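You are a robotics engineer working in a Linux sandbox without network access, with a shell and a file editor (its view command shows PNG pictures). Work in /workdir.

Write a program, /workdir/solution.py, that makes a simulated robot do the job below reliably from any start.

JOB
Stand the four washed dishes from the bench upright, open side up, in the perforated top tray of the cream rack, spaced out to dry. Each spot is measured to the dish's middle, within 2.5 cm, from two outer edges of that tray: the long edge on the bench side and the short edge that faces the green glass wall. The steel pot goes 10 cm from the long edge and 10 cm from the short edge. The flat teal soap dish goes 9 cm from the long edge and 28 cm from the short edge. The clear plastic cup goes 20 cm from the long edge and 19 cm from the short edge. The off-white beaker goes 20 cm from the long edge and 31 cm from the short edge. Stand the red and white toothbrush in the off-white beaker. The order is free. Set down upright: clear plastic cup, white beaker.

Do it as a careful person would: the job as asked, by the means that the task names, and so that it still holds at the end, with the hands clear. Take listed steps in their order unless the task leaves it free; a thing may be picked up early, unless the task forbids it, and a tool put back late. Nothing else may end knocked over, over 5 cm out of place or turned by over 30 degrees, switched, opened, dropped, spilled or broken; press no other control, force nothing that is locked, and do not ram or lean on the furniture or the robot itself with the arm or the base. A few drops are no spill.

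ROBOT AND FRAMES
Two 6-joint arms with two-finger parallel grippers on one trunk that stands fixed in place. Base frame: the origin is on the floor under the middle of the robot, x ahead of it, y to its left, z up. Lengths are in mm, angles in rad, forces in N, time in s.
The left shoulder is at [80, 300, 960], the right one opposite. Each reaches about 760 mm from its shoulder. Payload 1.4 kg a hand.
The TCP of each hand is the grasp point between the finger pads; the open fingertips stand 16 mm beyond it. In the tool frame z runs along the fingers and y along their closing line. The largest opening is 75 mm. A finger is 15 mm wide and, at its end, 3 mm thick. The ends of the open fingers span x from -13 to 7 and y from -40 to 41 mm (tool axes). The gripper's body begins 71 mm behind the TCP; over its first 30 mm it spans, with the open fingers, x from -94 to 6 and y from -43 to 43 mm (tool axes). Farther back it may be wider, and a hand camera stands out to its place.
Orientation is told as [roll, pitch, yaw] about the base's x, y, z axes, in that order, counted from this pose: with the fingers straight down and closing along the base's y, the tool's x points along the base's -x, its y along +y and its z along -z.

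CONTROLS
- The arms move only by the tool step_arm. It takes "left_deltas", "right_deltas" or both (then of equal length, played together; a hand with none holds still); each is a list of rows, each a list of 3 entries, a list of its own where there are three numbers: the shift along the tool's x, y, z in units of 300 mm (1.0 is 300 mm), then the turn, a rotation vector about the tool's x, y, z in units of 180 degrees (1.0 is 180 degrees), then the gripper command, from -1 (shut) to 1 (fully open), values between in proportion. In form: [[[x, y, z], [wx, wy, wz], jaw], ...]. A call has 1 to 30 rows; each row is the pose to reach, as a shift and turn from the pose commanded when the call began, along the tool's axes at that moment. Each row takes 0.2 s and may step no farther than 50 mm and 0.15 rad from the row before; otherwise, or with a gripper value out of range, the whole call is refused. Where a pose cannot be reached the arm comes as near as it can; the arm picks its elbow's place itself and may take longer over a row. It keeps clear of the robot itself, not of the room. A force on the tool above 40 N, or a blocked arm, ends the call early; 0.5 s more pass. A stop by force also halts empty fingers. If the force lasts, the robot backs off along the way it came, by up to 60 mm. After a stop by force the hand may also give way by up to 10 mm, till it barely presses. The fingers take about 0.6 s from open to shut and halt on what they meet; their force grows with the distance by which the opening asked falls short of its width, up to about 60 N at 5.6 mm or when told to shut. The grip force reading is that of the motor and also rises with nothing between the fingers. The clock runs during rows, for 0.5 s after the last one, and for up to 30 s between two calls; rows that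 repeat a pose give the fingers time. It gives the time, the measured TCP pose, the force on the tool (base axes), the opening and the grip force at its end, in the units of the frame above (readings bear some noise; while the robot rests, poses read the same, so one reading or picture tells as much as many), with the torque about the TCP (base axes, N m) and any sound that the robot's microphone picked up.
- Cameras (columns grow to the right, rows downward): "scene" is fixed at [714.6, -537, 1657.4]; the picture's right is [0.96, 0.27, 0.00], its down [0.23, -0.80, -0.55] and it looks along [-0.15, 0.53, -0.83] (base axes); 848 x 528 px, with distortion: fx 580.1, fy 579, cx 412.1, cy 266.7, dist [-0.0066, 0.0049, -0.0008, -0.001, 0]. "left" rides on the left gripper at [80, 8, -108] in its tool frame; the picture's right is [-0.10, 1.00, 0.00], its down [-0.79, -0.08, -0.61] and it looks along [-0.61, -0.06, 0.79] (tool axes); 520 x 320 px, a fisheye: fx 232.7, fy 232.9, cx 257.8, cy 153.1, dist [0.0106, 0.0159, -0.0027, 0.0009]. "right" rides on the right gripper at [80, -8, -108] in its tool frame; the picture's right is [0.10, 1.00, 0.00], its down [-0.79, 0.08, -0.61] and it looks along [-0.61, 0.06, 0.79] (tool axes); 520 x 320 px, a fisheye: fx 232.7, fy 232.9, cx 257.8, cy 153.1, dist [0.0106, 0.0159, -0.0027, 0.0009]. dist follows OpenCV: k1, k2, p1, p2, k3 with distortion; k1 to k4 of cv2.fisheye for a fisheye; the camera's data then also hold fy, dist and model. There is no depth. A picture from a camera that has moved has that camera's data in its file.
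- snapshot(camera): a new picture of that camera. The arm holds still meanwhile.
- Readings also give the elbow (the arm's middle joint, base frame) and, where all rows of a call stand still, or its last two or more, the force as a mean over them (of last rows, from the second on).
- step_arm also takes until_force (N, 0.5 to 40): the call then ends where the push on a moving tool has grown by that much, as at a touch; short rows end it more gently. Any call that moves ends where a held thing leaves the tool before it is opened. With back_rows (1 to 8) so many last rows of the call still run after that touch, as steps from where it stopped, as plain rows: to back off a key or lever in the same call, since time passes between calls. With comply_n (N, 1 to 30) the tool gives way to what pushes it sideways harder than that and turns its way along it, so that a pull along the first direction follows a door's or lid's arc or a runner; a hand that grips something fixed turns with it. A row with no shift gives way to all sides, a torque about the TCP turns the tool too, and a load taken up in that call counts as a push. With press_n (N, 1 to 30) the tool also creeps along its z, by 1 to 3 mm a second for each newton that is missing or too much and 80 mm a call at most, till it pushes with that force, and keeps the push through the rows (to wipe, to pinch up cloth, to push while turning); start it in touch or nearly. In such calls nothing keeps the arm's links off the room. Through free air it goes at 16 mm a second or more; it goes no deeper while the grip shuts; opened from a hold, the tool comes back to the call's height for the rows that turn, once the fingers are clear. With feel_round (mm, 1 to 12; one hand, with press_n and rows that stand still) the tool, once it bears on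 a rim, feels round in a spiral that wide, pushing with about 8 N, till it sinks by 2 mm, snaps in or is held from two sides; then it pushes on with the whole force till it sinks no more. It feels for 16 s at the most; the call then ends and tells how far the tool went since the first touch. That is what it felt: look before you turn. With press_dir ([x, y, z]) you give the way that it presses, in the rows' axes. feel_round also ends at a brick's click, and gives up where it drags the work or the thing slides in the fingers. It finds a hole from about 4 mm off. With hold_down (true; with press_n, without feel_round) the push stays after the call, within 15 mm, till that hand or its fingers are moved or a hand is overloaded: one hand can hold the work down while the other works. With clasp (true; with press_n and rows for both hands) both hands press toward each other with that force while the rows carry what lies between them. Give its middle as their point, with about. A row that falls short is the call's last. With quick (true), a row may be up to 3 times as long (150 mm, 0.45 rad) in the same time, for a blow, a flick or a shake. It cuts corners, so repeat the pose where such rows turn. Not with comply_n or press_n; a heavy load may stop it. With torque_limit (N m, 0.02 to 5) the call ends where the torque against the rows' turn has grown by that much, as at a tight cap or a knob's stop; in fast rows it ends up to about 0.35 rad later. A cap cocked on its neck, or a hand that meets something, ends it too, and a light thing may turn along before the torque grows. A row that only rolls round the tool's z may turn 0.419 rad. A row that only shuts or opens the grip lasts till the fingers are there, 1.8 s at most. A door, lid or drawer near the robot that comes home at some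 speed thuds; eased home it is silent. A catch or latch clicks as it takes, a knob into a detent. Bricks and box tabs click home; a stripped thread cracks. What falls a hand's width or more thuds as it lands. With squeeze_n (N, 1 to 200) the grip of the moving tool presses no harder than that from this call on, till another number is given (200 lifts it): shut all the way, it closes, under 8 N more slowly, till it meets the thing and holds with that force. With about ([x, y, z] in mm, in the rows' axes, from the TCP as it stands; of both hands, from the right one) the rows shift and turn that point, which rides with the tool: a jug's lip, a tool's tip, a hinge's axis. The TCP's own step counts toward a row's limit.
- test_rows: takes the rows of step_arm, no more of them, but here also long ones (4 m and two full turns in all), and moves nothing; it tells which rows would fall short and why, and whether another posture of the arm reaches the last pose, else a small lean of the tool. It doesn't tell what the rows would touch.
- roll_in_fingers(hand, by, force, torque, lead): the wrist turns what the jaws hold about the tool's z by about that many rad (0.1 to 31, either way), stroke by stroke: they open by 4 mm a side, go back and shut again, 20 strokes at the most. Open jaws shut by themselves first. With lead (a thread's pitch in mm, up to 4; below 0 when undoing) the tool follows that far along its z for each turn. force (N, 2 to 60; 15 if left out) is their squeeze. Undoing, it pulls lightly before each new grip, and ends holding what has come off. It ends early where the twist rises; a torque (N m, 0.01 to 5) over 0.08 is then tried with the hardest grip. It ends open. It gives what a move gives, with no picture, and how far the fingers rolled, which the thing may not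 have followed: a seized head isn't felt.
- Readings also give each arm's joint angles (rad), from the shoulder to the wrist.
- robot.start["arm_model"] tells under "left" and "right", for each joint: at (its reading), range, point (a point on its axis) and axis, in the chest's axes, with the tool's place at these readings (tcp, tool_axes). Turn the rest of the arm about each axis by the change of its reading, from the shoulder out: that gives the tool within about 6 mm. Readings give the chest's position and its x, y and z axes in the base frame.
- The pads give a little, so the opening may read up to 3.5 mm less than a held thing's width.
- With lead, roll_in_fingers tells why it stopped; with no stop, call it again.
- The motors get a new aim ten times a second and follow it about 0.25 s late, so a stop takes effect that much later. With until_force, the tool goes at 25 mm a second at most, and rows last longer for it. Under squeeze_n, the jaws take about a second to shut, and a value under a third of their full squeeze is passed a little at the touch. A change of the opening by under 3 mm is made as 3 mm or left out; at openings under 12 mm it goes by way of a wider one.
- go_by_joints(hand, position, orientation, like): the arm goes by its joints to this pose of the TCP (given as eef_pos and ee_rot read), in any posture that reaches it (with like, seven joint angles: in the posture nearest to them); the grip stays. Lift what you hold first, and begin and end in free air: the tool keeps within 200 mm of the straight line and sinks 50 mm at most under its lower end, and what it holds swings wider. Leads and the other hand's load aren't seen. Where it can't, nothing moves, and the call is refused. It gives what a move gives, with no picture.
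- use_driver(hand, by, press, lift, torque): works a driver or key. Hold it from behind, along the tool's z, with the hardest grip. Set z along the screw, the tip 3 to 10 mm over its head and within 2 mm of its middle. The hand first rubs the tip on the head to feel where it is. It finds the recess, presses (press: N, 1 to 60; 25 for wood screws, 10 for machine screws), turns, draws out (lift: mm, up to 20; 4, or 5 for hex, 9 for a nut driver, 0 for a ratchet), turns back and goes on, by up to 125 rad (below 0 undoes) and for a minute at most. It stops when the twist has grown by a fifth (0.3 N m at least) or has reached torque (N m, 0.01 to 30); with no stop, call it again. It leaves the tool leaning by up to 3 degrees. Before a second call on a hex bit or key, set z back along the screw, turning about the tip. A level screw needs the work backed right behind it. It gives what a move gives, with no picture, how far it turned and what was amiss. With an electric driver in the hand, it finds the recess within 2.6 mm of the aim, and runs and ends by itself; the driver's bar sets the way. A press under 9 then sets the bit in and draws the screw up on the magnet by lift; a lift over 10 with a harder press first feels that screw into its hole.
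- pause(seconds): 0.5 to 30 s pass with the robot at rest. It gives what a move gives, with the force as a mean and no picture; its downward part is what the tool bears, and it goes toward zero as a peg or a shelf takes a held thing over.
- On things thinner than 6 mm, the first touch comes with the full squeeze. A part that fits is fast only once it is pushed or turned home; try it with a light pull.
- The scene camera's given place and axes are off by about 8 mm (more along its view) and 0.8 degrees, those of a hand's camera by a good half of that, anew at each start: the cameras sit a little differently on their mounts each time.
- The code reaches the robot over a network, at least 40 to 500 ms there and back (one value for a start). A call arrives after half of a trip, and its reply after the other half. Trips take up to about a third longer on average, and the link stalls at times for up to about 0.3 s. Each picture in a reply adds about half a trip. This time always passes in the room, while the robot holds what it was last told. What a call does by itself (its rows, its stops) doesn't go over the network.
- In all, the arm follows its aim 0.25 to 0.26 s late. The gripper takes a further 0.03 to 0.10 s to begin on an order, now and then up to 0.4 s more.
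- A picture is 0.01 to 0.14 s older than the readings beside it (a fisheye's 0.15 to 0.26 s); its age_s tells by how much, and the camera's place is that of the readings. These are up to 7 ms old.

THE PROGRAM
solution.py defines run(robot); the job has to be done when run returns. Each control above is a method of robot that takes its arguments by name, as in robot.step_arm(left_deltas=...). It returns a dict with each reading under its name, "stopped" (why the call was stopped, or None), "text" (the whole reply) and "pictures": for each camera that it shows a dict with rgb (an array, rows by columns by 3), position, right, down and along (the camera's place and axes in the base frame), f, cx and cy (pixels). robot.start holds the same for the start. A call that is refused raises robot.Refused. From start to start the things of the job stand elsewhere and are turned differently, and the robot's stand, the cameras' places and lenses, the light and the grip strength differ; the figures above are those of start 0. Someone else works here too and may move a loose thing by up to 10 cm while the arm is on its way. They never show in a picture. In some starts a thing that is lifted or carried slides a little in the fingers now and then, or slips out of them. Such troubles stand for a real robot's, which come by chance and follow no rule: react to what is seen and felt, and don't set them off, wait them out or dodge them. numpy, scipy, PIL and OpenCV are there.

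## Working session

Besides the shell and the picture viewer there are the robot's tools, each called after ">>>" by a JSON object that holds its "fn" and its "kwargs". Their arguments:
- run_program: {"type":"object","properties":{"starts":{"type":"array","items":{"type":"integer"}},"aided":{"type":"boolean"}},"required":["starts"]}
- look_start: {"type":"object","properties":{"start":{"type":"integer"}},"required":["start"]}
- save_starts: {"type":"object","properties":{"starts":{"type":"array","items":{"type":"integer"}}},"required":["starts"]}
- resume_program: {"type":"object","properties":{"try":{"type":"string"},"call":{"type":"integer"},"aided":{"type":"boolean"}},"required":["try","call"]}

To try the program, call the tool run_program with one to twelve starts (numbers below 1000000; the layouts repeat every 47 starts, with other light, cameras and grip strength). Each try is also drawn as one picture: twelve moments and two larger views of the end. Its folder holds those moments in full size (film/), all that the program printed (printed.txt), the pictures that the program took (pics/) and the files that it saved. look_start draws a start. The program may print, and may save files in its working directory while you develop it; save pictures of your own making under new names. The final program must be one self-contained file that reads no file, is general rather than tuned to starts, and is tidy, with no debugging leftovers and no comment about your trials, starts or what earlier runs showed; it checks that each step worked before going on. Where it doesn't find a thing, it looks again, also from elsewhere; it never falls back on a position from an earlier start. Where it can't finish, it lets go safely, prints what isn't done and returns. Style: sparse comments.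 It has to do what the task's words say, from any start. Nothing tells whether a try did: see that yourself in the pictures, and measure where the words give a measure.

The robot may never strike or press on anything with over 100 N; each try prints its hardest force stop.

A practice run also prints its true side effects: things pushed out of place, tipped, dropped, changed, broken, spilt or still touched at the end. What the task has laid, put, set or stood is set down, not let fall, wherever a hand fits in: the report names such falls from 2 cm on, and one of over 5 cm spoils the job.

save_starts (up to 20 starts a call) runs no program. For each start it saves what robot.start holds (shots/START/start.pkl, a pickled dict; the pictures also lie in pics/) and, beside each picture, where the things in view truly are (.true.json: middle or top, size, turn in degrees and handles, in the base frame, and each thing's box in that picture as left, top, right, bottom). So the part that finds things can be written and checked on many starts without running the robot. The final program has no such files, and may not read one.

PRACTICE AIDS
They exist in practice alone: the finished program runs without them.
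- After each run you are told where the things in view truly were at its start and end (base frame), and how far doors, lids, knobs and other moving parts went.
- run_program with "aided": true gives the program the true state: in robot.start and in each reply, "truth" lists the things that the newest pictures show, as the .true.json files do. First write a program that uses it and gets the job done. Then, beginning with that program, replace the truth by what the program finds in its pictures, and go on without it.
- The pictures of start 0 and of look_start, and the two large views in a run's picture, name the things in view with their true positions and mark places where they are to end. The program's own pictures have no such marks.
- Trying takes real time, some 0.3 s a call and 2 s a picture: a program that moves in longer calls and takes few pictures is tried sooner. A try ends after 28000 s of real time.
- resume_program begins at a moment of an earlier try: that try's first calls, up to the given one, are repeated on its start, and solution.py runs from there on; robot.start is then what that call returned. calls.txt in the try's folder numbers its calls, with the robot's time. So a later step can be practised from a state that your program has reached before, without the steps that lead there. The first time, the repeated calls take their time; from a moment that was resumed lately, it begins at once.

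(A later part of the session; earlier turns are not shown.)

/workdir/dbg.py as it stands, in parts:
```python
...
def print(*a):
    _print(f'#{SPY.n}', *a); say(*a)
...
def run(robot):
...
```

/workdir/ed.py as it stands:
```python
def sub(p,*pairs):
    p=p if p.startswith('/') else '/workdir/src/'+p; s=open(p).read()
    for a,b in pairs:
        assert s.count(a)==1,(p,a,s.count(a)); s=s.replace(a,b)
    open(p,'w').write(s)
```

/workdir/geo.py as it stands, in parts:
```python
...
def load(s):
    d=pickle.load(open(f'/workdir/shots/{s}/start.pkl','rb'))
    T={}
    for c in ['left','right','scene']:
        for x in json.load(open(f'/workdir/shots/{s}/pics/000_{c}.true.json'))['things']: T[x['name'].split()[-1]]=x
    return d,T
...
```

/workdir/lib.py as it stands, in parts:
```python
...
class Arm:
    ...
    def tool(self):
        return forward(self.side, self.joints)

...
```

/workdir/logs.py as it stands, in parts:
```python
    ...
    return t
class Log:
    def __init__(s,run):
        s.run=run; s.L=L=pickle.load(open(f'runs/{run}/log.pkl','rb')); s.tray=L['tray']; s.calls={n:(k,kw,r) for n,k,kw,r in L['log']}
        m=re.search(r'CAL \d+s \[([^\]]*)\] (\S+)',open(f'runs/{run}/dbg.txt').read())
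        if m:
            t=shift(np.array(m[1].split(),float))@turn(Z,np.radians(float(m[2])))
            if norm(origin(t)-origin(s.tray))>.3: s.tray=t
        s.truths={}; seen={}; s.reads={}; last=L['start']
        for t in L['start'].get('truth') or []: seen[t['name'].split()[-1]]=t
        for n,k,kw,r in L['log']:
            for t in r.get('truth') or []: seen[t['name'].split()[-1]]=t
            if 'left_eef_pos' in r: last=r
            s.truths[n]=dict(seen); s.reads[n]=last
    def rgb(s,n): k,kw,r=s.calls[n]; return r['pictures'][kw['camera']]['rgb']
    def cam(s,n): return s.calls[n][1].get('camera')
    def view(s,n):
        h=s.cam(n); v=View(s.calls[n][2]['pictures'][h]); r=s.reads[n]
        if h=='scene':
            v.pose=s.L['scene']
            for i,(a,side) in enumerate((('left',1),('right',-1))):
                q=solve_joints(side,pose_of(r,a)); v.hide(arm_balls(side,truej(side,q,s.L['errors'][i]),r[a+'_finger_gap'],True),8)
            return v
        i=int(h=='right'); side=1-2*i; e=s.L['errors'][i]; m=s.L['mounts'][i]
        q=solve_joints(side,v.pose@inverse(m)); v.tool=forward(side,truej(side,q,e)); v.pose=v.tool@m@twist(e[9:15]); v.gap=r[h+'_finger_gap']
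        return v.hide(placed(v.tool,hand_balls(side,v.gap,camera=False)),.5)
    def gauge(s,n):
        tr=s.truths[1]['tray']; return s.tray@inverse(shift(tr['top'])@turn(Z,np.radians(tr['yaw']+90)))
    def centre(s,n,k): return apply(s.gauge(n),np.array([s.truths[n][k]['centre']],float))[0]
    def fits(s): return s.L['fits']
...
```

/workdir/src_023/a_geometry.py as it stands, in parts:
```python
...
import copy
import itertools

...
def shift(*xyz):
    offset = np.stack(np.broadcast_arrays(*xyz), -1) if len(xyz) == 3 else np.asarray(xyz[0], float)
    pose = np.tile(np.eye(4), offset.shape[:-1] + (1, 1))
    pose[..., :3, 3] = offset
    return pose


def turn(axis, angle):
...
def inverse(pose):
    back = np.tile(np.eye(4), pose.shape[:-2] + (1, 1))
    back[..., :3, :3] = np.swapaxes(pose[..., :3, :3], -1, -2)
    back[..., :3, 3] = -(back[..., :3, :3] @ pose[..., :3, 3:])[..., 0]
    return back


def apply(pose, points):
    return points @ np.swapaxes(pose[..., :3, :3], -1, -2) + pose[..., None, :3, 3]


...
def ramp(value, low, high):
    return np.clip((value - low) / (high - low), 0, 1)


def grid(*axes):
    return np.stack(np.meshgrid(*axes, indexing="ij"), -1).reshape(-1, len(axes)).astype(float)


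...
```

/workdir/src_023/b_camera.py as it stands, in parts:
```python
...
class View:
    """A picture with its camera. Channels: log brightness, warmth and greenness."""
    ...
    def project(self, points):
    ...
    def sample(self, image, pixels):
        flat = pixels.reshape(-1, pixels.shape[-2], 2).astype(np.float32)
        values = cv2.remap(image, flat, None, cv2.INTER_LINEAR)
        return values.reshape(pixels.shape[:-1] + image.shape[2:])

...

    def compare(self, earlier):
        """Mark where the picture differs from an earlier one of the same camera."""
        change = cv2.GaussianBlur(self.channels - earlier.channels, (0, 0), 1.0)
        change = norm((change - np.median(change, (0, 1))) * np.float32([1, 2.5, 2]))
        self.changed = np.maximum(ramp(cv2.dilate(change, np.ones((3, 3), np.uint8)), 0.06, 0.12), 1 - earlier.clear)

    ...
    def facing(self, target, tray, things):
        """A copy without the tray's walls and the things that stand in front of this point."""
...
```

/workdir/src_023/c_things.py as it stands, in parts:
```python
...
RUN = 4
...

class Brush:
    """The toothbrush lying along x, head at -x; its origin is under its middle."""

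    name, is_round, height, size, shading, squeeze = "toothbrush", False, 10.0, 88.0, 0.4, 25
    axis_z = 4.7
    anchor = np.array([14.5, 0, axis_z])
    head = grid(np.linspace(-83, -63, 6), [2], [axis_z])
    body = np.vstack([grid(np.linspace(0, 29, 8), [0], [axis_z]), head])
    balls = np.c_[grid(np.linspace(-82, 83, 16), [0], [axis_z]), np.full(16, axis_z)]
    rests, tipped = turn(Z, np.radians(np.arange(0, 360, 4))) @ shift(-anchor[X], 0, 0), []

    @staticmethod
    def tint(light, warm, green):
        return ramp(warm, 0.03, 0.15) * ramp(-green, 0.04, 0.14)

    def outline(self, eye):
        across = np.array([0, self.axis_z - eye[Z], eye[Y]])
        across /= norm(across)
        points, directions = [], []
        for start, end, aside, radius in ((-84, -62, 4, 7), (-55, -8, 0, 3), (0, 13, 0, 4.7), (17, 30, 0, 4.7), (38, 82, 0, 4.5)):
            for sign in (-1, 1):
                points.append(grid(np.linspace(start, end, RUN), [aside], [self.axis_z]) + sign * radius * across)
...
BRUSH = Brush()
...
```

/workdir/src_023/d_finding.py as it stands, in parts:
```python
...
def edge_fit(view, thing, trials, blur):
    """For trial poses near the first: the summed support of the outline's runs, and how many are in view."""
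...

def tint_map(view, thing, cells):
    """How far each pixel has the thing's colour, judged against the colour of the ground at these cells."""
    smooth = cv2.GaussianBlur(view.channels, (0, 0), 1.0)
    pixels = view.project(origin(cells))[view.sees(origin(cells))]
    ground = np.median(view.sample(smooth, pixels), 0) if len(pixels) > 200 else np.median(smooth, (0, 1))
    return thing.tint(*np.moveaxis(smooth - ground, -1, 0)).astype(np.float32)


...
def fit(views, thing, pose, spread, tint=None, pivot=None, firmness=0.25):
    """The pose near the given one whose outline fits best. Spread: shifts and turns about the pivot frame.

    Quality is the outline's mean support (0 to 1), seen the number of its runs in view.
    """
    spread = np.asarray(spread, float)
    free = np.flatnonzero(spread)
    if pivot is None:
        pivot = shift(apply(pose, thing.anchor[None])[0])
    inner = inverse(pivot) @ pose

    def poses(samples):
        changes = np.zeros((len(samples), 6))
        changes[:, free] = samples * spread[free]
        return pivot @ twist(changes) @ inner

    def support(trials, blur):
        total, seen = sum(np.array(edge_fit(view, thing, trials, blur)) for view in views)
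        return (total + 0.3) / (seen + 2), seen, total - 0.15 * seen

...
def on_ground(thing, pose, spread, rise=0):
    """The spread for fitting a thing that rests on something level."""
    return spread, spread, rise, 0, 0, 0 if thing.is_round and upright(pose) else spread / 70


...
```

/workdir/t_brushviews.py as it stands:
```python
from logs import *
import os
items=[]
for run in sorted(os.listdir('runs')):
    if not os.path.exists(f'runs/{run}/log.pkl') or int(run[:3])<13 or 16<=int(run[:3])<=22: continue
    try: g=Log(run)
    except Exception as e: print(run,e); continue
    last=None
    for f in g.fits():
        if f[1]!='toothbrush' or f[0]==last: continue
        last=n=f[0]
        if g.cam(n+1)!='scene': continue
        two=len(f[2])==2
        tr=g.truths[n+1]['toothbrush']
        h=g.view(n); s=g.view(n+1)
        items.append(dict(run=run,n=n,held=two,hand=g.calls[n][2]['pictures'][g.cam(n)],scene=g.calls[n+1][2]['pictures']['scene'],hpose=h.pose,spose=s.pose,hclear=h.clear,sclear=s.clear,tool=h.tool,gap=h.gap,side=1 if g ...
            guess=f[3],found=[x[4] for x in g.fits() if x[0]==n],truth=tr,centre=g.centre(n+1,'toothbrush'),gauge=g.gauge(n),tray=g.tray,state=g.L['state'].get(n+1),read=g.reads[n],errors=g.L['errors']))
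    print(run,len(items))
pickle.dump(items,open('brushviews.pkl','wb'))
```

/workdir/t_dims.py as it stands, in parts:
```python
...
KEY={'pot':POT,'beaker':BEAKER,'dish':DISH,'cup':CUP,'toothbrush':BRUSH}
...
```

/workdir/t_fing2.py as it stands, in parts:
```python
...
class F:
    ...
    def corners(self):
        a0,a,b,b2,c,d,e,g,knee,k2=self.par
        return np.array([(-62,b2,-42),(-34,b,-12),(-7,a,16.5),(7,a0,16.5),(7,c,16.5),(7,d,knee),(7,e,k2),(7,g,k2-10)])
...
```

View /workdir/v/a.png

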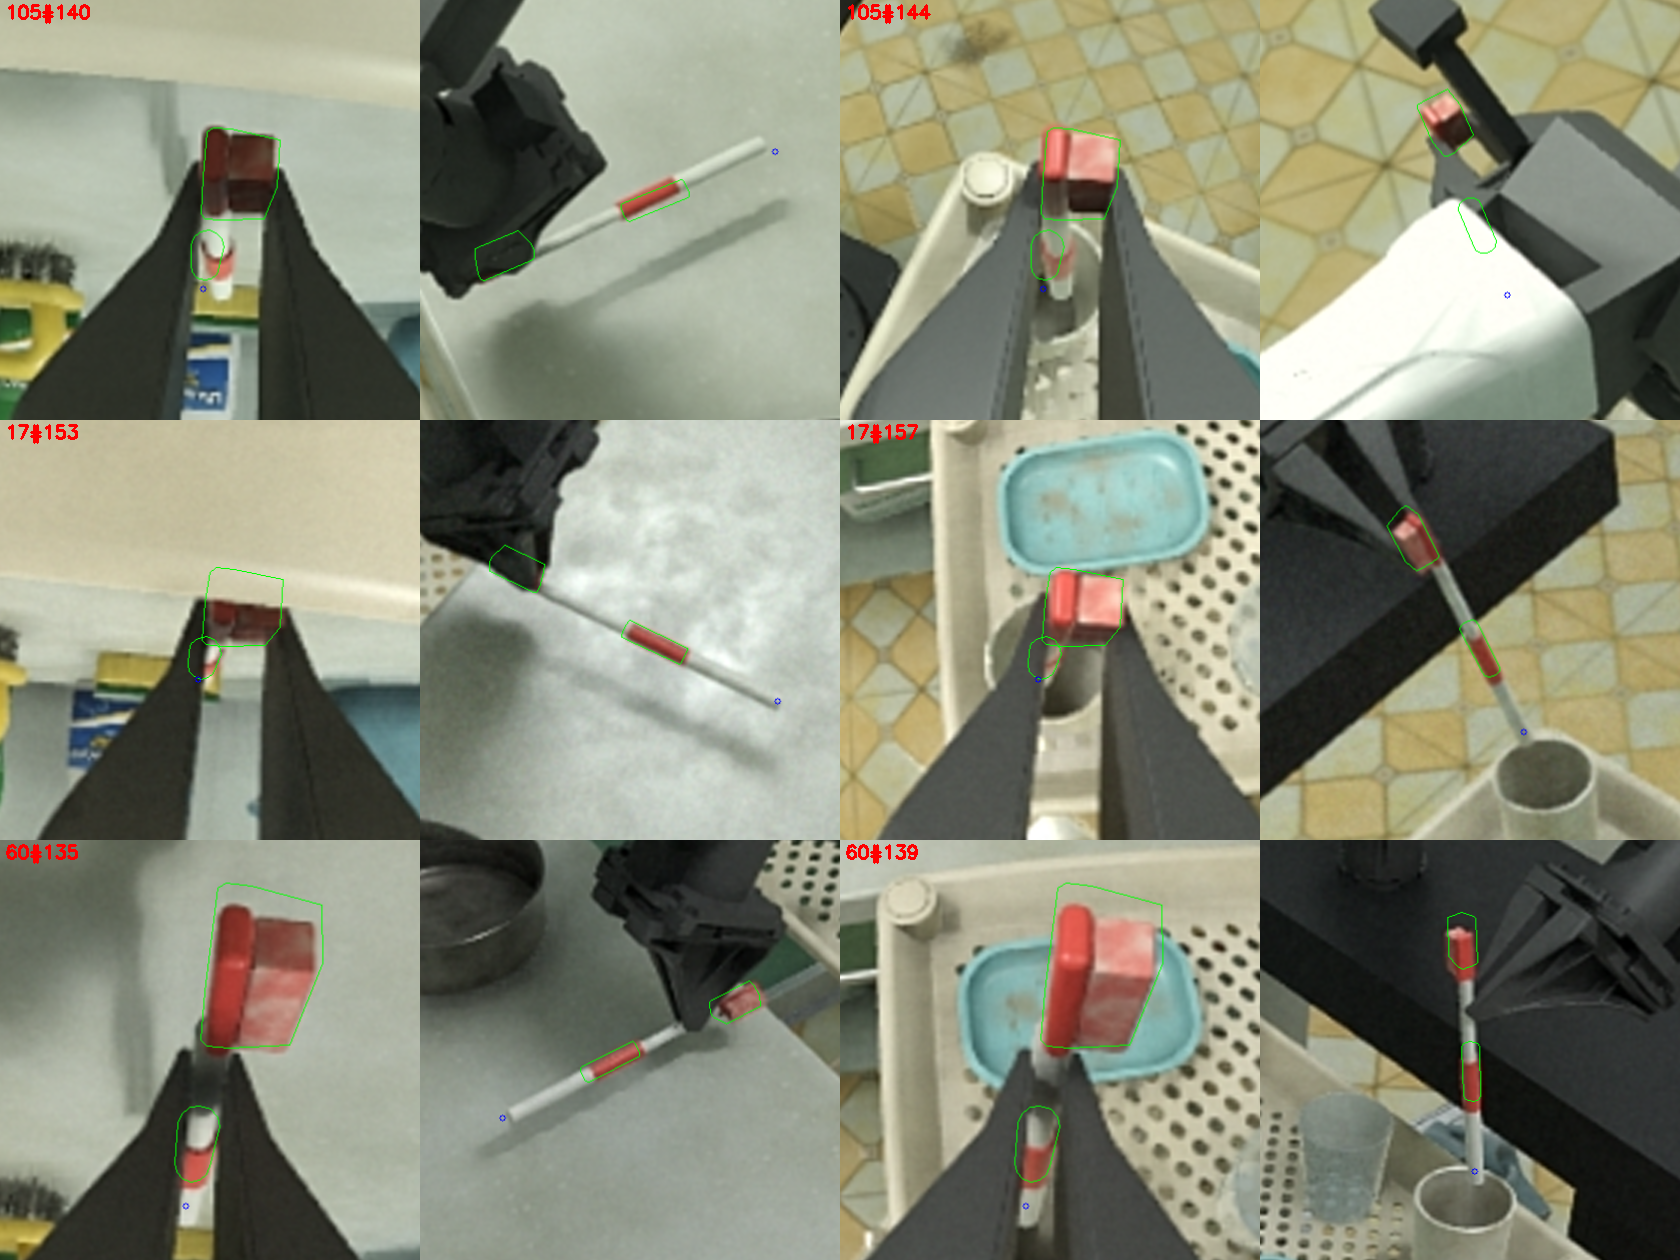

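```bash
cd /workdir && python3 - <<'E'
from ed import sub
sub('b_camera.py',
('''    def compare(self, earlier):''','''    @functools.cached_property
    def red(self):
        """How far each pixel is red; at the edge of something red it passes one half."""
        _, warm, green = np.moveaxis(cv2.GaussianBlur(self.channels, (0, 0), 0.7) - np.median(self.channels, (0, 1)), -1, 0)
        red = np.minimum(warm, -green)
        return ramp(red / np.maximum(cv2.dilate(red, np.ones((5, 5), np.uint8)), 0.16), 0.25, 0.65)

    def compare(self, earlier):'''))
sub('a_geometry.py',('import itertools','import functools\nimport itertools'))
sub('c_things.py',
('''class Brush:
''','''def rod(start, end, radius):
    x, angle = grid([start, end], np.radians(np.arange(0, 360, 30))).T
    return np.stack([x, radius * np.cos(angle), radius * np.sin(angle)], -1)


class Brush:
'''),
('''    @staticmethod
    def tint(light, warm, green):
        return ramp(warm, 0.03''','''    corners = np.vstack([grid([-87.5, -57.5], [-1.2, 2.2], [-4.5, 4.5]), grid([-86.5, -58.5], [-1.2, 2.2], [-5.5, 5.5]),
                         grid([-86.5, -58.5], [-2.2], [-4.5, 4.5]), grid([-85, -60], [12], [-4.7, 4.7])])
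    heads = apply(shift(0, 0, axis_z) @ turn(X, np.radians([0, 90, 180, 270])), corners)
    neck, band = rod(-57, -3, 3) + [0, 0, axis_z], rod(-3, 32, 5) + [0, 0, axis_z]

    @staticmethod
    def tint(light, warm, green):
        return ramp(warm, 0.03'''))
sub('d_finding.py',
('''def tint_map(''','''def silhouette(view, corners, trials):
    """For trial poses near the first: pixels all round a convex part."""
    hull = corners[cv2.convexHull(view.project(apply(trials[0], corners)).astype(np.float32), returnPoints=False)[:, 0]]
    points = hull[:, None] + np.arange(RUN)[:, None] / RUN * (np.roll(hull, -1, 0) - hull)[:, None]
    return view.project(apply(trials, points.reshape(-1, 3)))


def red_fit(view, brush, trials, _):
    """Like edge_fit, by the area that is red, less that which is not, inside the toothbrush's head and band."""
    seen = np.maximum(view.red, view.clear)
    maps = np.dstack([2 * view.red - seen, seen]).astype(np.float32)
    result = 0
    for shapes in (brush.heads, [brush.band]):
        sums, rings, options = np.cumsum(maps, 1) - maps / 2, [silhouette(view, shape, trials) for shape in shapes], []
        for ring in rings:
            following = np.roll(ring, -1, 1)
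            middle, rise = (ring + following) / 2, (following - ring)[..., 1:]
            area = (middle[..., :1] * rise).sum(1)
            inside = (view.sample(sums, np.clip(middle, 0, np.array(seen.shape[::-1]) - 1)) * rise).sum(1)
            options.append(np.minimum(inside, area) / np.sqrt(abs(area[0]) + 1) / 2)
        best = np.array(options)[..., 0].argmax(0)
        result += np.array(options)[best, np.arange(len(trials))].T
        for ring in (rings[best[0]], silhouette(view, brush.neck, trials[:1])):
            cv2.fillConvexPoly(maps, ring[0].round().astype(np.int32), 0)
    return result


def tint_map('''),
('''    inner = inverse(pivot) @ pose
''','''    inner = inverse(pivot) @ pose
    match = red_fit if thing is BRUSH and tint is None else edge_fit
'''),
('np.array(edge_fit(view, thing, trials, blur))','np.array(match(view, thing, trials, blur))'))
sub('/workdir/logs.py',
("        s.truths={}; seen={}","""        s.G=np.eye(4)
        if new and run in NEW: t,L['errors']=NEW[run]; s.G=t@inverse(s.tray); s.tray=t; L['scene']=s.G@L['scene']
        s.truths={}; seen={}"""),
("def __init__(s,run):","def __init__(s,run,new=True):"),
("class Log:","NEW=pickle.load(open('newcal.pkl','rb'))\nclass Log:"))
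sub('/workdir/t_brushviews.py',
("guess=f[3],","guess=(h.tool@inverse(f[5]) if two else g.G)@f[3],"),
("state=g.L['state'].get(n+1)","state={k:g.G@p for k,p in g.L['state'].get(n+1).items()}"),
("or 16<=int(run[:3])<=22","or 16<=int(run[:3])<=22 or run[:3]=='024'"))
E
python3 build.py verb.py dbg.py && python3 t_brushviews.py | tail -1 && cat > t_b6.py <<'E'
from logs import *
import sys,time
np.set_printoptions(precision=1,suppress=True,linewidth=200)
I=pickle.load(open('brushviews.pkl','rb')); AX=BRUSH.axis_z
def views(it,pose):
    h=View(it['hand']); h.pose=it['hpose']; h.clear=it['hclear']
    s=View(it['scene']); s.pose=it['spose']; s.clear=it['sclear']
    oth={KEY[k]:p for k,p in it['state'].items() if k!='toothbrush'}
    return [v.facing(apply(pose,BRUSH.anchor[None])[0],it['tray'],oth) for v in (h,s)]
def err(it,p):
    e=(apply(p,np.array([[0,3.5,AX]]))[0]-it['centre'])@p[:3,:3]
    return np.r_[e,np.degrees(np.arccos(-p[2,0]))-it['truth']['tilt']]
def draw(v,rgb,p,half=(60,80),sc=2,at=-45):
    im=cv2.resize(rgb[...,::-1],None,fx=sc,fy=sc,interpolation=cv2.INTER_CUBIC)
    for pts in (BRUSH.heads[0],BRUSH.band):
        px=(v.project(apply(p,pts))+.5)*sc-.5
        cv2.polylines(im,[cv2.convexHull(px.round().astype(np.int32))],True,(0,255,0),1)
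    u=(v.project(apply(p,np.array([[87.5,0,AX]])))[0]+.5)*sc-.5; cv2.circle(im,tuple(u.round().astype(int).tolist()),3,(255,0,0),1)
    c=v.project(apply(p,np.array([[at,0,AX]])))[0]
    return cv2.getRectSubPix(im,(2*half[0]*sc,2*half[1]*sc),tuple((c*sc).tolist()))
def held_items():
    nominal=None
    for it in I:
        if not it['held']: nominal=None; continue
        if nominal is None: nominal=inverse(it['tool'])@it['guess']
        yield it,nominal
if __name__=='__main__':
  E=[]; ims=[]; lab=[]
  if sys.argv[1]=='held':
    spread=np.array(eval(sys.argv[2]))
    for it,nom in held_items():
        p=it['tool']@nom; vs=views(it,p); t=time.time()
        near,far=(fit(vs,BRUSH,p,k*spread,pivot=it['tool']) for k in (1,2.5)); f=far if far.evidence>near.evidence+2 else near
        h=fit(vs[:1],BRUSH,p,spread,pivot=it['tool'])
        E.append(np.r_[err(it,f.pose),err(it,h.pose)])
        print(it['run'][9:],it['n'],f"gap {it['gap']:.0f}",E[-1][:4],E[-1][4:],'nom',err(it,p),f'q {f.quality:.2f} seen {f.seen:.0f} ev {near.evidence:.1f} {far.evidence:.1f} {time.time()-t:.1f}s',flush=True)
        ims.append(np.hstack([draw(vs[0],it['hand']['rgb'],f.pose,(45,75)),draw(vs[1],it['scene']['rgb'],f.pose,(45,75),at=0)])); lab.append(f"{it['run'][9:]}#{it['n']}")
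  else:
    for it in I:
        if it['held']: continue
        p=it['guess']; vs=views(it,p); sp=on_ground(BRUSH,p,3.5,eval(sys.argv[2]))
        f=fit(vs,BRUSH,p,sp); h=fit(vs[:1],BRUSH,p,sp); gone=fit(vs,BRUSH,p@shift(10,30,0),sp)
        E.append(np.r_[err(it,f.pose),err(it,h.pose)])
        print(it['run'][9:],it['n'],E[-1][:3],E[-1][4:7],'guess',err(it,p)[:3],f'q {f.quality:.2f} {h.quality:.2f} seen {f.seen:.0f} {h.seen:.0f} gone {gone.quality:.2f} {gone.seen:.0f}',flush=True)
        ims.append(np.hstack([draw(vs[0],it['hand']['rgb'],f.pose,(45,75)),draw(vs[1],it['scene']['rgb'],f.pose,(45,75),at=0)])); lab.append(f"{it['run'][9:]}#{it['n']}")
  E=np.array(E); print('mean',E.mean(0),'\nmedabs',np.median(abs(E),0),'\n90',np.percentile(abs(E),90,axis=0),'\nmax',abs(E).max(0))
  pickle.dump((ims,lab),open(f'v/{sys.argv[1]}.pkl','wb'))
E
(python3 t_b6.py held '[4,1.5,4,.06,.08,.06]' > /tmp/a.txt & python3 t_b6.py bench 2 > /tmp/b.txt; wait); cat /tmp/a.txt; cat /tmp/b.txt
```

```text
023_start2802 129
105 140 gap 14 [ 0.1  3.4 -0.4 -1.3] [ 2.   5.2  0.3 -0.2] nom [0.7 4.4 0.9 0.2] q 0.64 seen 20 ev 10.8 12.1 1.5s
105 144 gap 14 [ 3.   0.6 -4.2 -0.3] [ 2.7  0.5 -4.1 -0.4] nom [ 2.   0.7 -2.7 -1.2] q 0.63 seen 19 ev 10.2 12.1 1.3s
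17 153 gap 13 [-0.5 -1.6  3.   5.1] [-1.6 -1.8  3.1  4.9] nom [-1.2  3.7  0.4  0.8] q 0.93 seen 10 ev 9.2 9.1 1.3s
17 157 gap 13 [-1.3  0.1 -1.9  0.8] [-1.5 -0.1 -1.3  0.8] nom [-2.8  3.7  0.8  0.2] q 0.78 seen 23 ev 16.1 15.3 1.3s
190 141 gap 6 [1.9 0.  0.5 0.2] [ 4.2 -0.2 -0.1  0.6] nom [4.4 0.1 0.9 0.1] q 0.84 seen 26 ev 19.5 19.6 1.3s
190 145 gap 6 [ 0.1  1.5 -1.5 -0.8] [ 5.1  1.5 -1.5  1. ] nom [ 6.1  1.6 -0.2  0.2] q 0.75 seen 28 ev 18.3 18.4 1.4s
24 184 gap 13 [-4.6 -0.3 -0.5 -1.8] [-11.9  -0.5  -1.6  -1.9] nom [-9.5  6.1 -1.3  1. ] q 0.92 seen 19 ev 16.3 16.7 1.3s
24 188 gap 13 [-1.   0.7 -1.1 -1. ] [-12.3   6.8 -12.    4.9] nom [-10.    6.3  -0.4   0.3] q 0.73 seen 24 ev 14.9 16.6 1.3s
52 152 gap 6 [ 1.2 -0.3 -1.   2.2] [ 3.3  0.5 -2.8  1.4] nom [ 0.1  0.1 -1.5  1. ] q 0.77 seen 34 ev 21.9 21.8 1.3s
52 156 gap 6 [-1.8 -1.8 -0.9  0.7] [ 0.3 -1.2 -1.6  0.5] nom [-2.4 -1.1  0.4 -0.2] q 0.82 seen 37 ev 26.0 26.0 1.3s
6 142 gap 13 [0.1 0.  1.3 1.8] [ 1.1  1.  -0.2  0.9] nom [-2.1  5.7 -0.3  0.5] q 0.75 seen 26 ev 16.8 17.8 1.3s
6 146 gap 13 [-2.5  0.2 -0.8  1.2] [-2.4 -0.5  0.6  0.3] nom [-4.1  5.3  0.2 -0. ] q 0.87 seen 30 ev 22.9 22.8 1.3s
60 135 gap 6 [ 1.9 -1.3  2.  -2.2] [ 4.6 -2.2  3.2  0.1] nom [-1.6 -3.   3.2 -0.7] q 0.75 seen 32 ev 20.7 20.9 1.3s
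60 139 gap 6 [-1.2 -1.7 -0.7 -0.3] [-1.5 -1.3 -0.6 -0.5] nom [-8.  -1.7  0.1 -0.9] q 0.81 seen 35 ev 24.1 24.7 1.3s
1005 148 gap 6 [-0.6  3.6  3.3  0.5] [2.  4.5 2.2 1. ] nom [-3.7  3.8  2.4  0.1] q 0.73 seen 32 ev 19.6 19.9 1.3s
1005 152 gap 6 [-0.6 -0.8  0.3  1.3] [-2.1 -0.7  1.3  1.4] nom [-7.7 -0.9  1.3  0.2] q 0.77 seen 32 ev 21.0 21.2 1.4s
1052 134 gap 6 [ 0.3  0.4 -0.7  1.2] [ 0.4  1.2 -1.9  0.2] nom [-3.8 -0.2 -0.7 -0.4] q 0.81 seen 33 ev 23.2 23.4 1.3s
1052 138 gap 6 [-0.9 -1.9 -1.   1.2] [-0.  -1.2 -1.1  0.5] nom [-4.  -2.2  0.3 -0. ] q 0.83 seen 36 ev 25.7 25.7 1.4s
1414 144 gap 6 [ 6.2 -0.6 -0.8  1.8] [10.  -1.  -2.   2.1] nom [10.4 -2.2 -0.1  1.4] q 0.73 seen 32 ev 19.7 19.7 1.4s
1414 148 gap 6 [ 0.7 -0.5 -0.8  0.7] [ 2.  -0.7  0.   1.9] nom [ 3.1 -1.6  1.8  0.8] q 0.88 seen 36 ev 27.3 27.3 1.4s
1466 146 gap 6 [ 3.4 -0.3 -1.7  1.7] [ 3.5 -0.  -1.7  1.6] nom [ 0.9 -0.8 -1.1  0.5] q 0.85 seen 32 ev 23.4 23.5 1.4s
1466 150 gap 6 [ 0.4 -0.4 -0.5  0.2] [ 2.1 -0.6 -1.   0.6] nom [-0.  -1.5  0.3  0.2] q 0.74 seen 35 ev 22.2 22.3 1.4s
1525 142 gap 6 [3.4 0.3 0.5 0.6] [3.8 0.3 0.4 0.6] nom [ 3.4 -0.4  1.5  0.4] q 0.78 seen 30 ev 20.0 20.0 1.3s
1525 146 gap 6 [-2.5 -1.5  1.3  1.3] [ 2.  -1.3 -0.3  1.9] nom [ 0.3 -1.6  1.4  1.2] q 0.89 seen 34 ev 26.5 26.5 1.3s
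1623 140 gap 6 [5.4 0.8 2.4 0.4] [12.1  1.2  0.3  2. ] nom [13.6  0.1  1.7  0.5] q 0.70 seen 37 ev 21.8 22.8 1.3s
1623 144 gap 6 [ 3.9 -1.9 -0.1 -0.2] [ 8.4 -1.9 -1.2  0.1] nom [ 7.7 -1.5  3.3  4.3] q 0.76 seen 35 ev 22.5 23.3 1.3s
1673 137 gap 6 [ 4.1 -0.5  0.2  2.1] [ 4.5 -1.8 -0.4  1.8] nom [ 5.6 -2.2 -0.2  1.2] q 0.77 seen 29 ev 19.3 19.6 1.3s
1673 141 gap 6 [ 3.3 -2.1 -0.5  0. ] [ 5.3 -1.9 -1.5  0.2] nom [ 6.5 -1.7  0.3  0.2] q 5.37 seen 4 ev 31.8 32.3 1.3s
1723 156 gap 6 [ 4.4  1.2 -2.4 -0.3] [ 5.9  0.6 -2.9 -0.2] nom [ 6.2  1.6 -1.6 -0.2] q 0.77 seen 30 ev 19.7 19.7 1.4s
1723 160 gap 6 [ 4.2 -1.5 -2.5  0.8] [ 3.8 -1.2 -2.4  0.6] nom [ 3.8 -0.1 -0.7  0.3] q 0.88 seen 33 ev 25.7 25.6 1.4s
1772 172 gap 6 [ 2.9 -1.  -1.5  0.1] [ 6.3 -0.6 -2.5  1. ] nom [ 4.4 -1.5 -0.4  0.4] q 0.78 seen 35 ev 23.0 23.1 1.4s
1772 176 gap 6 [-1.3 -0.7 -1.   1.1] [ 1.1  0.1 -2.2  1.2] nom [-0.  -0.4  0.3  0.4] q 0.73 seen 35 ev 21.7 22.0 1.3s
1828 143 gap 6 [-1.2  0.5 -1.5 -0.7] [ 1.   0.3 -2.3 -0.1] nom [ 0.1  1.3 -1.5  0.4] q 0.78 seen 32 ev 21.5 21.5 1.4s
1828 148 gap 6 [-0.6  1.2 -2.1 -0.2] [-1.1  1.7 -1.9 -0.1] nom [-1.9  3.2 -0.2  1.2] q 0.88 seen 34 ev 26.3 26.2 1.3s
1879 156 gap 6 [ 1.  -2.3  5.4  1. ] [ 1.2 -1.7  5.4  1.1] nom [-1.9 -2.   6.3  0.2] q 0.80 seen 32 ev 22.3 22.3 1.3s
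1879 160 gap 6 [-1.3 -3.1 -0.8  0.2] [ 1.4 -3.2 -3.2 -0.2] nom [-0.9 -2.5 -0.9  0.1] q 0.64 seen 35 ev 18.2 17.5 1.3s
2360 136 gap 6 [1.3 2.1 9.6 3.5] [-10.9   5.6  10.   -1.5] nom [-12.2   3.6   5.8  -0.5] q 0.73 seen 28 ev 17.4 17.9 1.3s
2360 140 gap 6 [-3.1 -1.   1.   0.6] [-15.7  -1.1   4.9  -0.6] nom [-17.   -2.    0.1  -0.8] q 0.83 seen 33 ev 24.0 24.5 1.4s
2360 146 gap 6 [-3.4 -0.9  0.5  2. ] [-11.4  -3.3   6.1   3.3] nom [-17.8  -3.5   2.    0.1] q 0.78 seen 31 ev 15.3 20.7 1.4s
2360 150 gap 6 [-27.9   3.9  21.3  -6.3] [-16.7  -4.4   1.3 -10.2] nom [-10.4   1.8  -4.5 -14.8] q 2.35 seen 10 ev 20.9 26.1 1.4s
2360 153 gap 6 [3.6 0.3 8.  2.7] [-2.6  3.4  8.8 -6.1] nom [-10.1   1.8  -3.8 -14.9] q 0.77 seen 31 ev 18.5 20.7 1.4s
2360 156 gap 6 [ 0.7  1.2 10.7 -2.4] [-4.2  3.6  9.8 -6. ] nom [-10.5   2.3  -3.5 -14.3] q 0.77 seen 30 ev 14.4 19.9 1.4s
2411 139 gap 6 [ 6.9  1.1 -1.3  1. ] [ 9.5  2.2 -3.6  0.4] nom [ 7.8  1.4 -1.6  0.6] q 0.73 seen 34 ev 20.7 21.5 1.4s
2411 143 gap 6 [ 0.5  0.7 -3.1  1.7] [ 3.9  0.7 -5.8  1. ] nom [ 0.9 -0.2 -3.   0.6] q 0.76 seen 37 ev 23.6 23.6 1.5s
2459 143 gap 6 [ 3.1 -0.3 -1.4  0.1] [ 8.2 -0.1 -2.9  1.1] nom [ 7.2 -0.9 -0.6  0.8] q 0.72 seen 31 ev 18.7 18.7 1.5s
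2459 147 gap 6 [ 0.7 -0.5  0.2  0.6] [ 4.8 -0.1 -1.   1.3] nom [ 3.8 -0.9  1.3  0.6] q 0.79 seen 34 ev 22.7 22.8 1.4s
2507 137 gap 6 [0.6 0.3 0.3 1.2] [ 3.5  1.2 -2.1  1.1] nom [ 2.3 -0.1 -0.8  0.4] q 0.79 seen 35 ev 23.7 23.9 1.4s
2507 141 gap 6 [ 0.3 -2.2 -1.3  1.5] [ 0.8 -2.  -1.6  1.3] nom [ 0.1 -2.6 -0.2 -0.2] q 0.79 seen 35 ev 23.6 23.7 1.5s
2557 163 gap 6 [ 0.9  1.5 -1.7 -0. ] [ 2.8  2.  -2.3  0.3] nom [ 2.   1.1 -0.9 -0.1] q 0.79 seen 28 ev 19.3 19.3 1.4s
2557 167 gap 6 [-2.3  0.4 -2.5 -0.8] [ 3.8  0.2 -4.4 -0.5] nom [ 2.6 -1.1 -2.3 -0.7] q 0.84 seen 19 ev 14.7 15.1 1.4s
2605 146 gap 6 [ 0.1  1.1 -0.8  0.8] [ 3.2  2.8 -3.1 -0.4] nom [ 0.2  1.6 -1.7  0.3] q 0.76 seen 30 ev 19.6 19.7 1.4s
2605 150 gap 6 [ 0.1 -0.6 -1.5  0. ] [ 1.3 -0.5 -4.4 -0.4] nom [-0.7 -1.7 -2.3 -0.5] q 0.79 seen 31 ev 21.4 22.1 1.4s
2654 149 gap 14 [ -8.6  -3.9 -20.1 -18.4] [ 1.8 -3.5  5.5 -0. ] nom [-4.2 -5.4  3.2 -1. ] q 0.77 seen 19 ev 13.3 14.3 1.4s
2654 172 gap 6 [-2.2  5.4  1.  -2.1] [ 4.1 -1.5  5.8  0.2] nom [-1.7 -1.9  4.7  0.7] q 0.69 seen 22 ev 13.1 13.6 1.4s
2654 176 gap 6 [-1.   5.9  0.7 -0.5] [-1.7  5.8  1.5 -0.1] nom [-7.9  6.2  1.  -0.9] q 0.82 seen 31 ev 22.1 22.3 1.5s
2654 184 gap 6 [-0.5  6.7  1.  -0.3] [-2.1  7.3 -0.2 -2.4] nom [-6.8  6.9 -4.5 -7. ] q 0.85 seen 32 ev 23.5 23.5 1.4s
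2654 188 gap 6 [-4.8  6.6  0.3 -2.5] [-4.   6.3 -0.1 -2.3] nom [-6.   5.6 -5.1 -7.9] q 0.94 seen 18 ev 16.1 14.4 1.4s
2654 191 gap 6 [-2.1  7.4  2.9 -0.8] [ 2.   7.  -1.  -1.5] nom [-5.6  6.3 -4.1 -8.6] q 0.64 seen 27 ev 14.5 14.8 1.4s
2654 195 gap 6 [-5.8  9.9  3.6  1.7] [-7.7  9.   5.5  1.7] nom [-6.2  9.5 -5.5 -8.1] q 1.24 seen 18 ev 21.4 21.1 1.4s
2654 257 gap 13 [ -7.4  -3.6 -22.9 -20.8] [ -0.  -11.8   5.5  -0.2] nom [-5.2 -6.   4.3 -0.1] q 0.82 seen 19 ev 11.5 13.7 1.3s
2654 261 gap 13 [-3.2 -1.7  1.7  1. ] [-9.4 -1.5  4.4  3.6] nom [-10.9   4.2   0.6   0.1] q 0.83 seen 26 ev 15.3 18.9 1.4s
2705 142 gap 14 [ 5.5 -0.  -1.   0.2] [ 9.8 -0.5 -0.9  1.5] nom [ 7.   2.1 -0.5  0.8] q 0.67 seen 20 ev 11.5 12.5 1.5s
2705 146 gap 14 [ 0.5 -2.  -1.8 -0.8] [ 3.2 -1.  -4.1 -0.5] nom [ 0.5  0.4 -2.4 -2. ] q 0.83 seen 24 ev 17.9 18.2 1.4s
2753 151 gap 6 [-0.   0.5  1.5  1.1] [2.8 1.1 0.6 1.6] nom [2.  0.6 1.2 0.5] q 0.82 seen 35 ev 24.9 24.9 1.4s
2753 155 gap 6 [-1.   0.2  0.6  0.6] [ 0.4 -0.2  0.1  0.9] nom [ 1.1 -0.7  1.   0.6] q 0.81 seen 38 ev 26.1 26.1 1.4s
2802 150 gap 6 [ 2.2  0.5 -0.6  0.7] [ 8.9  0.6 -2.   1.2] nom [ 6.4 -0.1 -1.4  0.4] q 0.70 seen 27 ev 16.1 16.2 1.4s
2802 154 gap 6 [ 2.  -0.  -0.8 -0. ] [ 2.5 -0.2 -0.9  0.1] nom [ 1.4 -1.   0.2  0.1] q 0.86 seen 28 ev 21.5 21.5 1.4s
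mean [-0.2  0.4 -0.1 -0.2  0.8  0.4 -0.1  0.3] 
medabs [1.8 1.  1.3 0.8 3.2 1.2 2.  1. ] 
90 [ 5.4  3.9  4.7  2.5 10.4  5.7  5.6  2.7] 
max [27.9  9.9 22.9 20.8 16.7 11.8 12.  10.2]
105 126 [ 0.1  2.7 -2.7] [ 2.9  6.3 -0.7] guess [ 1.6  1.3 -0.3] q 0.66 0.53 seen 14 3 gone -0.51 10
105 129 [0.2 0.6 0. ] [-0.2  0.6  0.1] guess [1.9 4.6 0.6] q 0.83 0.79 seen 11 2 gone -0.66 4
17 139 [ 0.4  1.2 -0.5] [-1.2 -0.2 -0.1] guess [-0.2  0.3 -0.3] q 0.83 0.30 seen 10 -0 gone -0.11 11
17 142 [ 0.   0.9 -0.4] [-0.2  0.3 -0.3] guess [-0.2  0.3 -0.3] q 0.84 0.15 seen 10 0 gone -0.12 11
190 128 [ 2.4  2.  -1. ] [ 2.9  2.1 -1.3] guess [ 2.3  1.6 -0.3] q 0.82 0.80 seen 21 13 gone 0.28 17
190 131 [ 0.6  2.5 -1.4] [ 0.3  2.7 -1.2] guess [3.7 1.7 1.7] q 0.74 0.70 seen 18 11 gone 0.38 10
24 171 [-1.5  0.5  0.2] [-1.   0.6  0. ] guess [-0.7 -0.  -0.3] q 0.81 0.85 seen 15 2 gone -0.11 13
24 174 [-2.5 -0.7 -1.2] [-0.5 -1.1 -1.2] guess [-0.5 -1.1 -1.2] q 0.75 0.15 seen 13 0 gone -0.10 13
52 139 [-2.1  0.8  0.1] [ 1.5  1.7 -2.4] guess [ 0.2 -0.9 -0.3] q 0.85 1.03 seen 23 11 gone 0.09 25
52 142 [ 0.9 -0.2 -0.6] [ 0.6 -0.6 -0.3] guess [1.5 2.  0.6] q 0.83 0.82 seen 20 9 gone -0.36 14
6 126 [-2.1  0.1  0.1] [-2.1  0.9 -0.3] guess [-1.6  0.4 -0.3] q 0.80 1.01 seen 17 2 gone -0.24 17
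6 129 [-2.8  0.4  1.7] [-1.6 -0.8  1.5] guess [-0.6  0.3  2. ] q 0.86 0.95 seen 16 2 gone -0.04 14
60 121 [-3.5  1.   1.1] [-3.4  1.3  0.9] guess [-1.6 -0.8 -0.3] q 0.86 0.90 seen 27 17 gone 0.14 30
60 124 [-1.3 -1.2  0.7] [ 0.6 -1.3  1.1] guess [1.6 1.6 3.9] q 0.83 0.82 seen 29 21 gone 0.10 30
1005 135 [-1.   1.8 -0.1] [-5.   1.3 -2.4] guess [ 1.  -0.3 -0.3] q 0.82 0.88 seen 26 16 gone 0.19 25
1005 138 [-0.2  0.9 -0.9] [-0.2  0.6 -0.4] guess [1.6 2.1 0.3] q 0.85 0.83 seen 26 16 gone 0.23 26
1052 120 [-4.   0.5 -0.4] [-3.1  1.  -1.4] guess [-0.2 -0.5 -0.3] q 0.81 0.90 seen 26 14 gone 0.14 26
1052 123 [ 0.6 -1.8 -0.3] [-0.  -2.3  0.1] guess [1.1 1.1 1. ] q 0.84 0.85 seen 22 11 gone -0.33 13
1414 131 [-2.4  2.5 -0.6] [-3.9  2.5  0.4] guess [-0.7  0.3 -0.3] q 0.84 0.88 seen 22 12 gone 0.08 24
1414 134 [-0.8 -0.3  2.9] [ 2.2 -0.1  0.6] guess [1.4 1.  2.4] q 0.85 0.83 seen 13 7 gone -0.51 5
1466 133 [ 1.6 -0.4 -1.8] [ 1.6 -0.6 -1.8] guess [ 1.8 -0.1 -0.3] q 0.84 0.83 seen 20 11 gone 0.09 20
1466 136 [ 0.1 -1.6 -2.3] [-2.4 -1.8 -1.4] guess [1.9 1.1 0.6] q 0.86 0.84 seen 15 8 gone 0.08 9
1525 128 [-0.9  1.2  2.1] [0.9 1.4 1.1] guess [-1.1  1.3 -0.3] q 0.80 0.80 seen 23 11 gone -0.01 25
1525 131 [-0.4 -0.6  3.1] [-3.4 -1.9  0.7] guess [ 1.1 -0.3  2.4] q 0.81 0.74 seen 18 8 gone -0.58 6
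1623 127 [-0.2  1.1  1.5] [3.3 1.4 0. ] guess [-0.2 -0.4 -0.3] q 0.79 0.78 seen 25 12 gone -0.01 24
1623 130 [ 1.  -0.7  0.9] [ 0.4 -1.3  1.2] guess [2.5 1.4 4. ] q 0.85 0.95 seen 16 6 gone -0.40 16
1673 121 [-2.1  1.1 -0.6] [-2.6  1.  -0.5] guess [-0.9  1.2 -0.3] q 0.87 0.68 seen 20 9 gone -0.81 13
1673 124 [-0.5  1.3  3.4] [-1.   2.2  3.6] guess [1.9 1.4 3.9] q 0.91 0.58 seen 16 6 gone -0.21 6
1723 142 [-5.   0.9  0.3] [-1.8  0.5 -1.6] guess [-0.9  0.6 -0.3] q 0.88 0.91 seen 24 14 gone 0.14 24
1723 145 [-3.7  3.7 -0.3] [-0.2  4.5 -1.5] guess [1.3 1.2 1.7] q 0.78 0.82 seen 21 14 gone 0.33 19
1772 159 [-1.4  0.2 -0.9] [-2.   0.5 -2.5] guess [ 0.9 -0.1 -0.3] q 0.81 0.91 seen 29 17 gone 0.17 30
1772 162 [ 1.7 -2.2 -1.4] [-2.6 -1.3 -0.8] guess [1.9 0.5 0.7] q 0.92 1.32 seen 29 12 gone 0.16 29
1828 130 [-3.2  1.2 -0.9] [-2.5  1.5 -1.7] guess [-1.5  0.7 -0.3] q 0.70 0.67 seen 31 19 gone 0.03 29
1828 133 [-1.6  3.3 -3.9] [-1.2  3.9 -4.3] guess [-0.7  0.7 -1.3] q 0.76 0.80 seen 29 20 gone 0.24 25
1879 142 [ 0.2  0.9 -0.8] [ 1.6 -0.1 -1.1] guess [ 1.2  1.3 -0.3] q 0.79 0.80 seen 27 18 gone 0.18 29
1879 145 [ 0.5  2.7 -1.2] [-0.8  3.3 -0.2] guess [3.1 0.1 3.1] q 0.85 0.86 seen 27 21 gone 0.36 20
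2360 123 [-1.4  2.1  0.1] [-1.1  3.1 -0.2] guess [-1.8  0.8 -0.3] q 0.72 0.78 seen 31 19 gone 0.07 32
2360 126 [-1.8  1.2  3.4] [-0.6  1.3  2.4] guess [0.  5.8 2.7] q 0.98 1.04 seen 30 18 gone 0.00 29
2411 123 [-1.8  0.8 -0.3] [-1.5  1.1 -0.5] guess [-0.8 -0.1 -0.3] q 0.97 1.09 seen 23 12 gone 0.09 25
2411 126 [-0.7 -0.2 -0.5] [-2.  -0.2  0.1] guess [1.  1.2 1.9] q 0.85 0.81 seen 21 12 gone 0.13 21
2459 130 [-3.5  0.2 -0.7] [0.8 0.4 0.5] guess [-0.4  0.4 -0.3] q 0.87 0.79 seen 19 10 gone 0.02 20
2459 133 [ 0.6 -0.4 -0.9] [-0.2 -1.9  0.4] guess [1.4 0.5 1.2] q 0.81 0.84 seen 12 6 gone -0.54 8
2507 124 [-0.2  1.  -0.3] [-4.6  0.5 -1.3] guess [ 0.7  0.  -0.3] q 0.84 0.96 seen 26 14 gone 0.16 27
2507 127 [-0.1 -0.8 -1.8] [ 0.2 -0.7 -2. ] guess [ 2.3 -0.3  0.9] q 0.89 0.86 seen 24 14 gone 0.04 26
2557 128 [ 0.6  0.8 -0.6] [ 1.9  0.9 -1.4] guess [ 0.4 -0.6 -0.3] q 0.83 0.91 seen 21 10 gone -0.02 20
2557 131 [-0.1 -0.2  0.6] [ 2.2 -0.9 -0.1] guess [1.6 1.8 1.1] q 0.65 0.54 seen 11 4 gone -0.60 4
2557 148 [-1.7  2.5 -1.5] [-2.6  2.6 -0.9] guess [ 0.7 -0.6 -0.3] q 0.92 1.05 seen 21 11 gone 0.22 23
2557 151 [-0.8 -0.2  0.1] [-3.8 -0.  -1. ] guess [1.7 0.6 0.7] q 0.66 1.06 seen 17 6 gone -0.47 3
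2605 130 [-2.7  1.2 -0.6] [-1.4  1.9 -1.4] guess [-0.4  0.  -0.3] q 0.79 0.81 seen 19 8 gone 0.03 19
2605 133 [-1.7 -0.3 -2. ] [-1.7 -0.1 -2. ] guess [0.6 1.2 0.6] q 0.92 0.96 seen 9 3 gone -0.43 6
2654 135 [-2.4  0.6 -0.1] [ 1.6  0.9 -1.9] guess [-1.8  0.8 -0.3] q 0.64 0.66 seen 28 17 gone 0.06 27
2654 138 [-1.1  0.7  3.4] [-1.4 -0.2  3.7] guess [ 1.2 -0.2  4.9] q 0.75 0.75 seen 24 16 gone 0.07 29
2654 159 [-2.1  6.2  0.5] [-1.   5.7 -0.6] guess [-1.4  5.1 -0.3] q 0.80 0.84 seen 24 14 gone -0.82 12
2654 162 [-0.5  4.4  4. ] [0.1 3.2 3.2] guess [2.5 6.  4.4] q 0.81 0.93 seen 22 13 gone -0.67 5
2654 242 [ 0.2 -0.   1.9] [ 2.8 -0.3 -2.7] guess [-2.5  0.2 -2.3] q 0.67 0.64 seen 26 16 gone 0.08 26
2654 245 [ 1.9 -0.1  2.6] [ 2.2 -5.   3.3] guess [ 2.  -2.4  4.4] q 0.54 0.65 seen 28 17 gone 0.09 27
2705 128 [-0.8  1.7  1. ] [0.7 2.2 0.3] guess [-0.2  0.1 -0.3] q 0.84 0.91 seen 13 2 gone -0.29 13
2705 131 [-1.5  0.5  0.5] [-1.5  0.7  0.5] guess [0.6 1.8 1.9] q 0.97 1.38 seen 11 0 gone -0.09 10
2753 138 [-1.2  1.1  0.7] [ 0.3  1.1 -0. ] guess [-0.3  0.2 -0.3] q 0.92 0.97 seen 20 8 gone -0.02 22
2753 141 [1.1 1.  1.4] [1.4 0.2 1.5] guess [1.8 2.1 2.7] q 0.86 0.97 seen 12 4 gone -0.53 10
2802 136 [-2.6  2.4 -2.4] [-1.3  2.9 -1. ] guess [ 0.1  0.3 -0.3] q 0.73 0.83 seen 18 5 gone -0.23 17
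2802 139 [-1.3 -0.6  0. ] [ 0.5 -2.1  0.1] guess [0.  1.2 0.1] q 0.72 0.70 seen 11 3 gone -0.44 11
mean [-0.9  0.8  0.   0.  -0.6  0.7 -0.3  0. ] 
medabs [1.3 0.9 0.9 0.  1.5 1.2 1.1 0. ] 
90 [2.8 2.5 2.8 0.  3.3 3.2 2.5 0. ] 
max [5.  6.2 4.  0.  5.  6.3 4.3 0. ]
```

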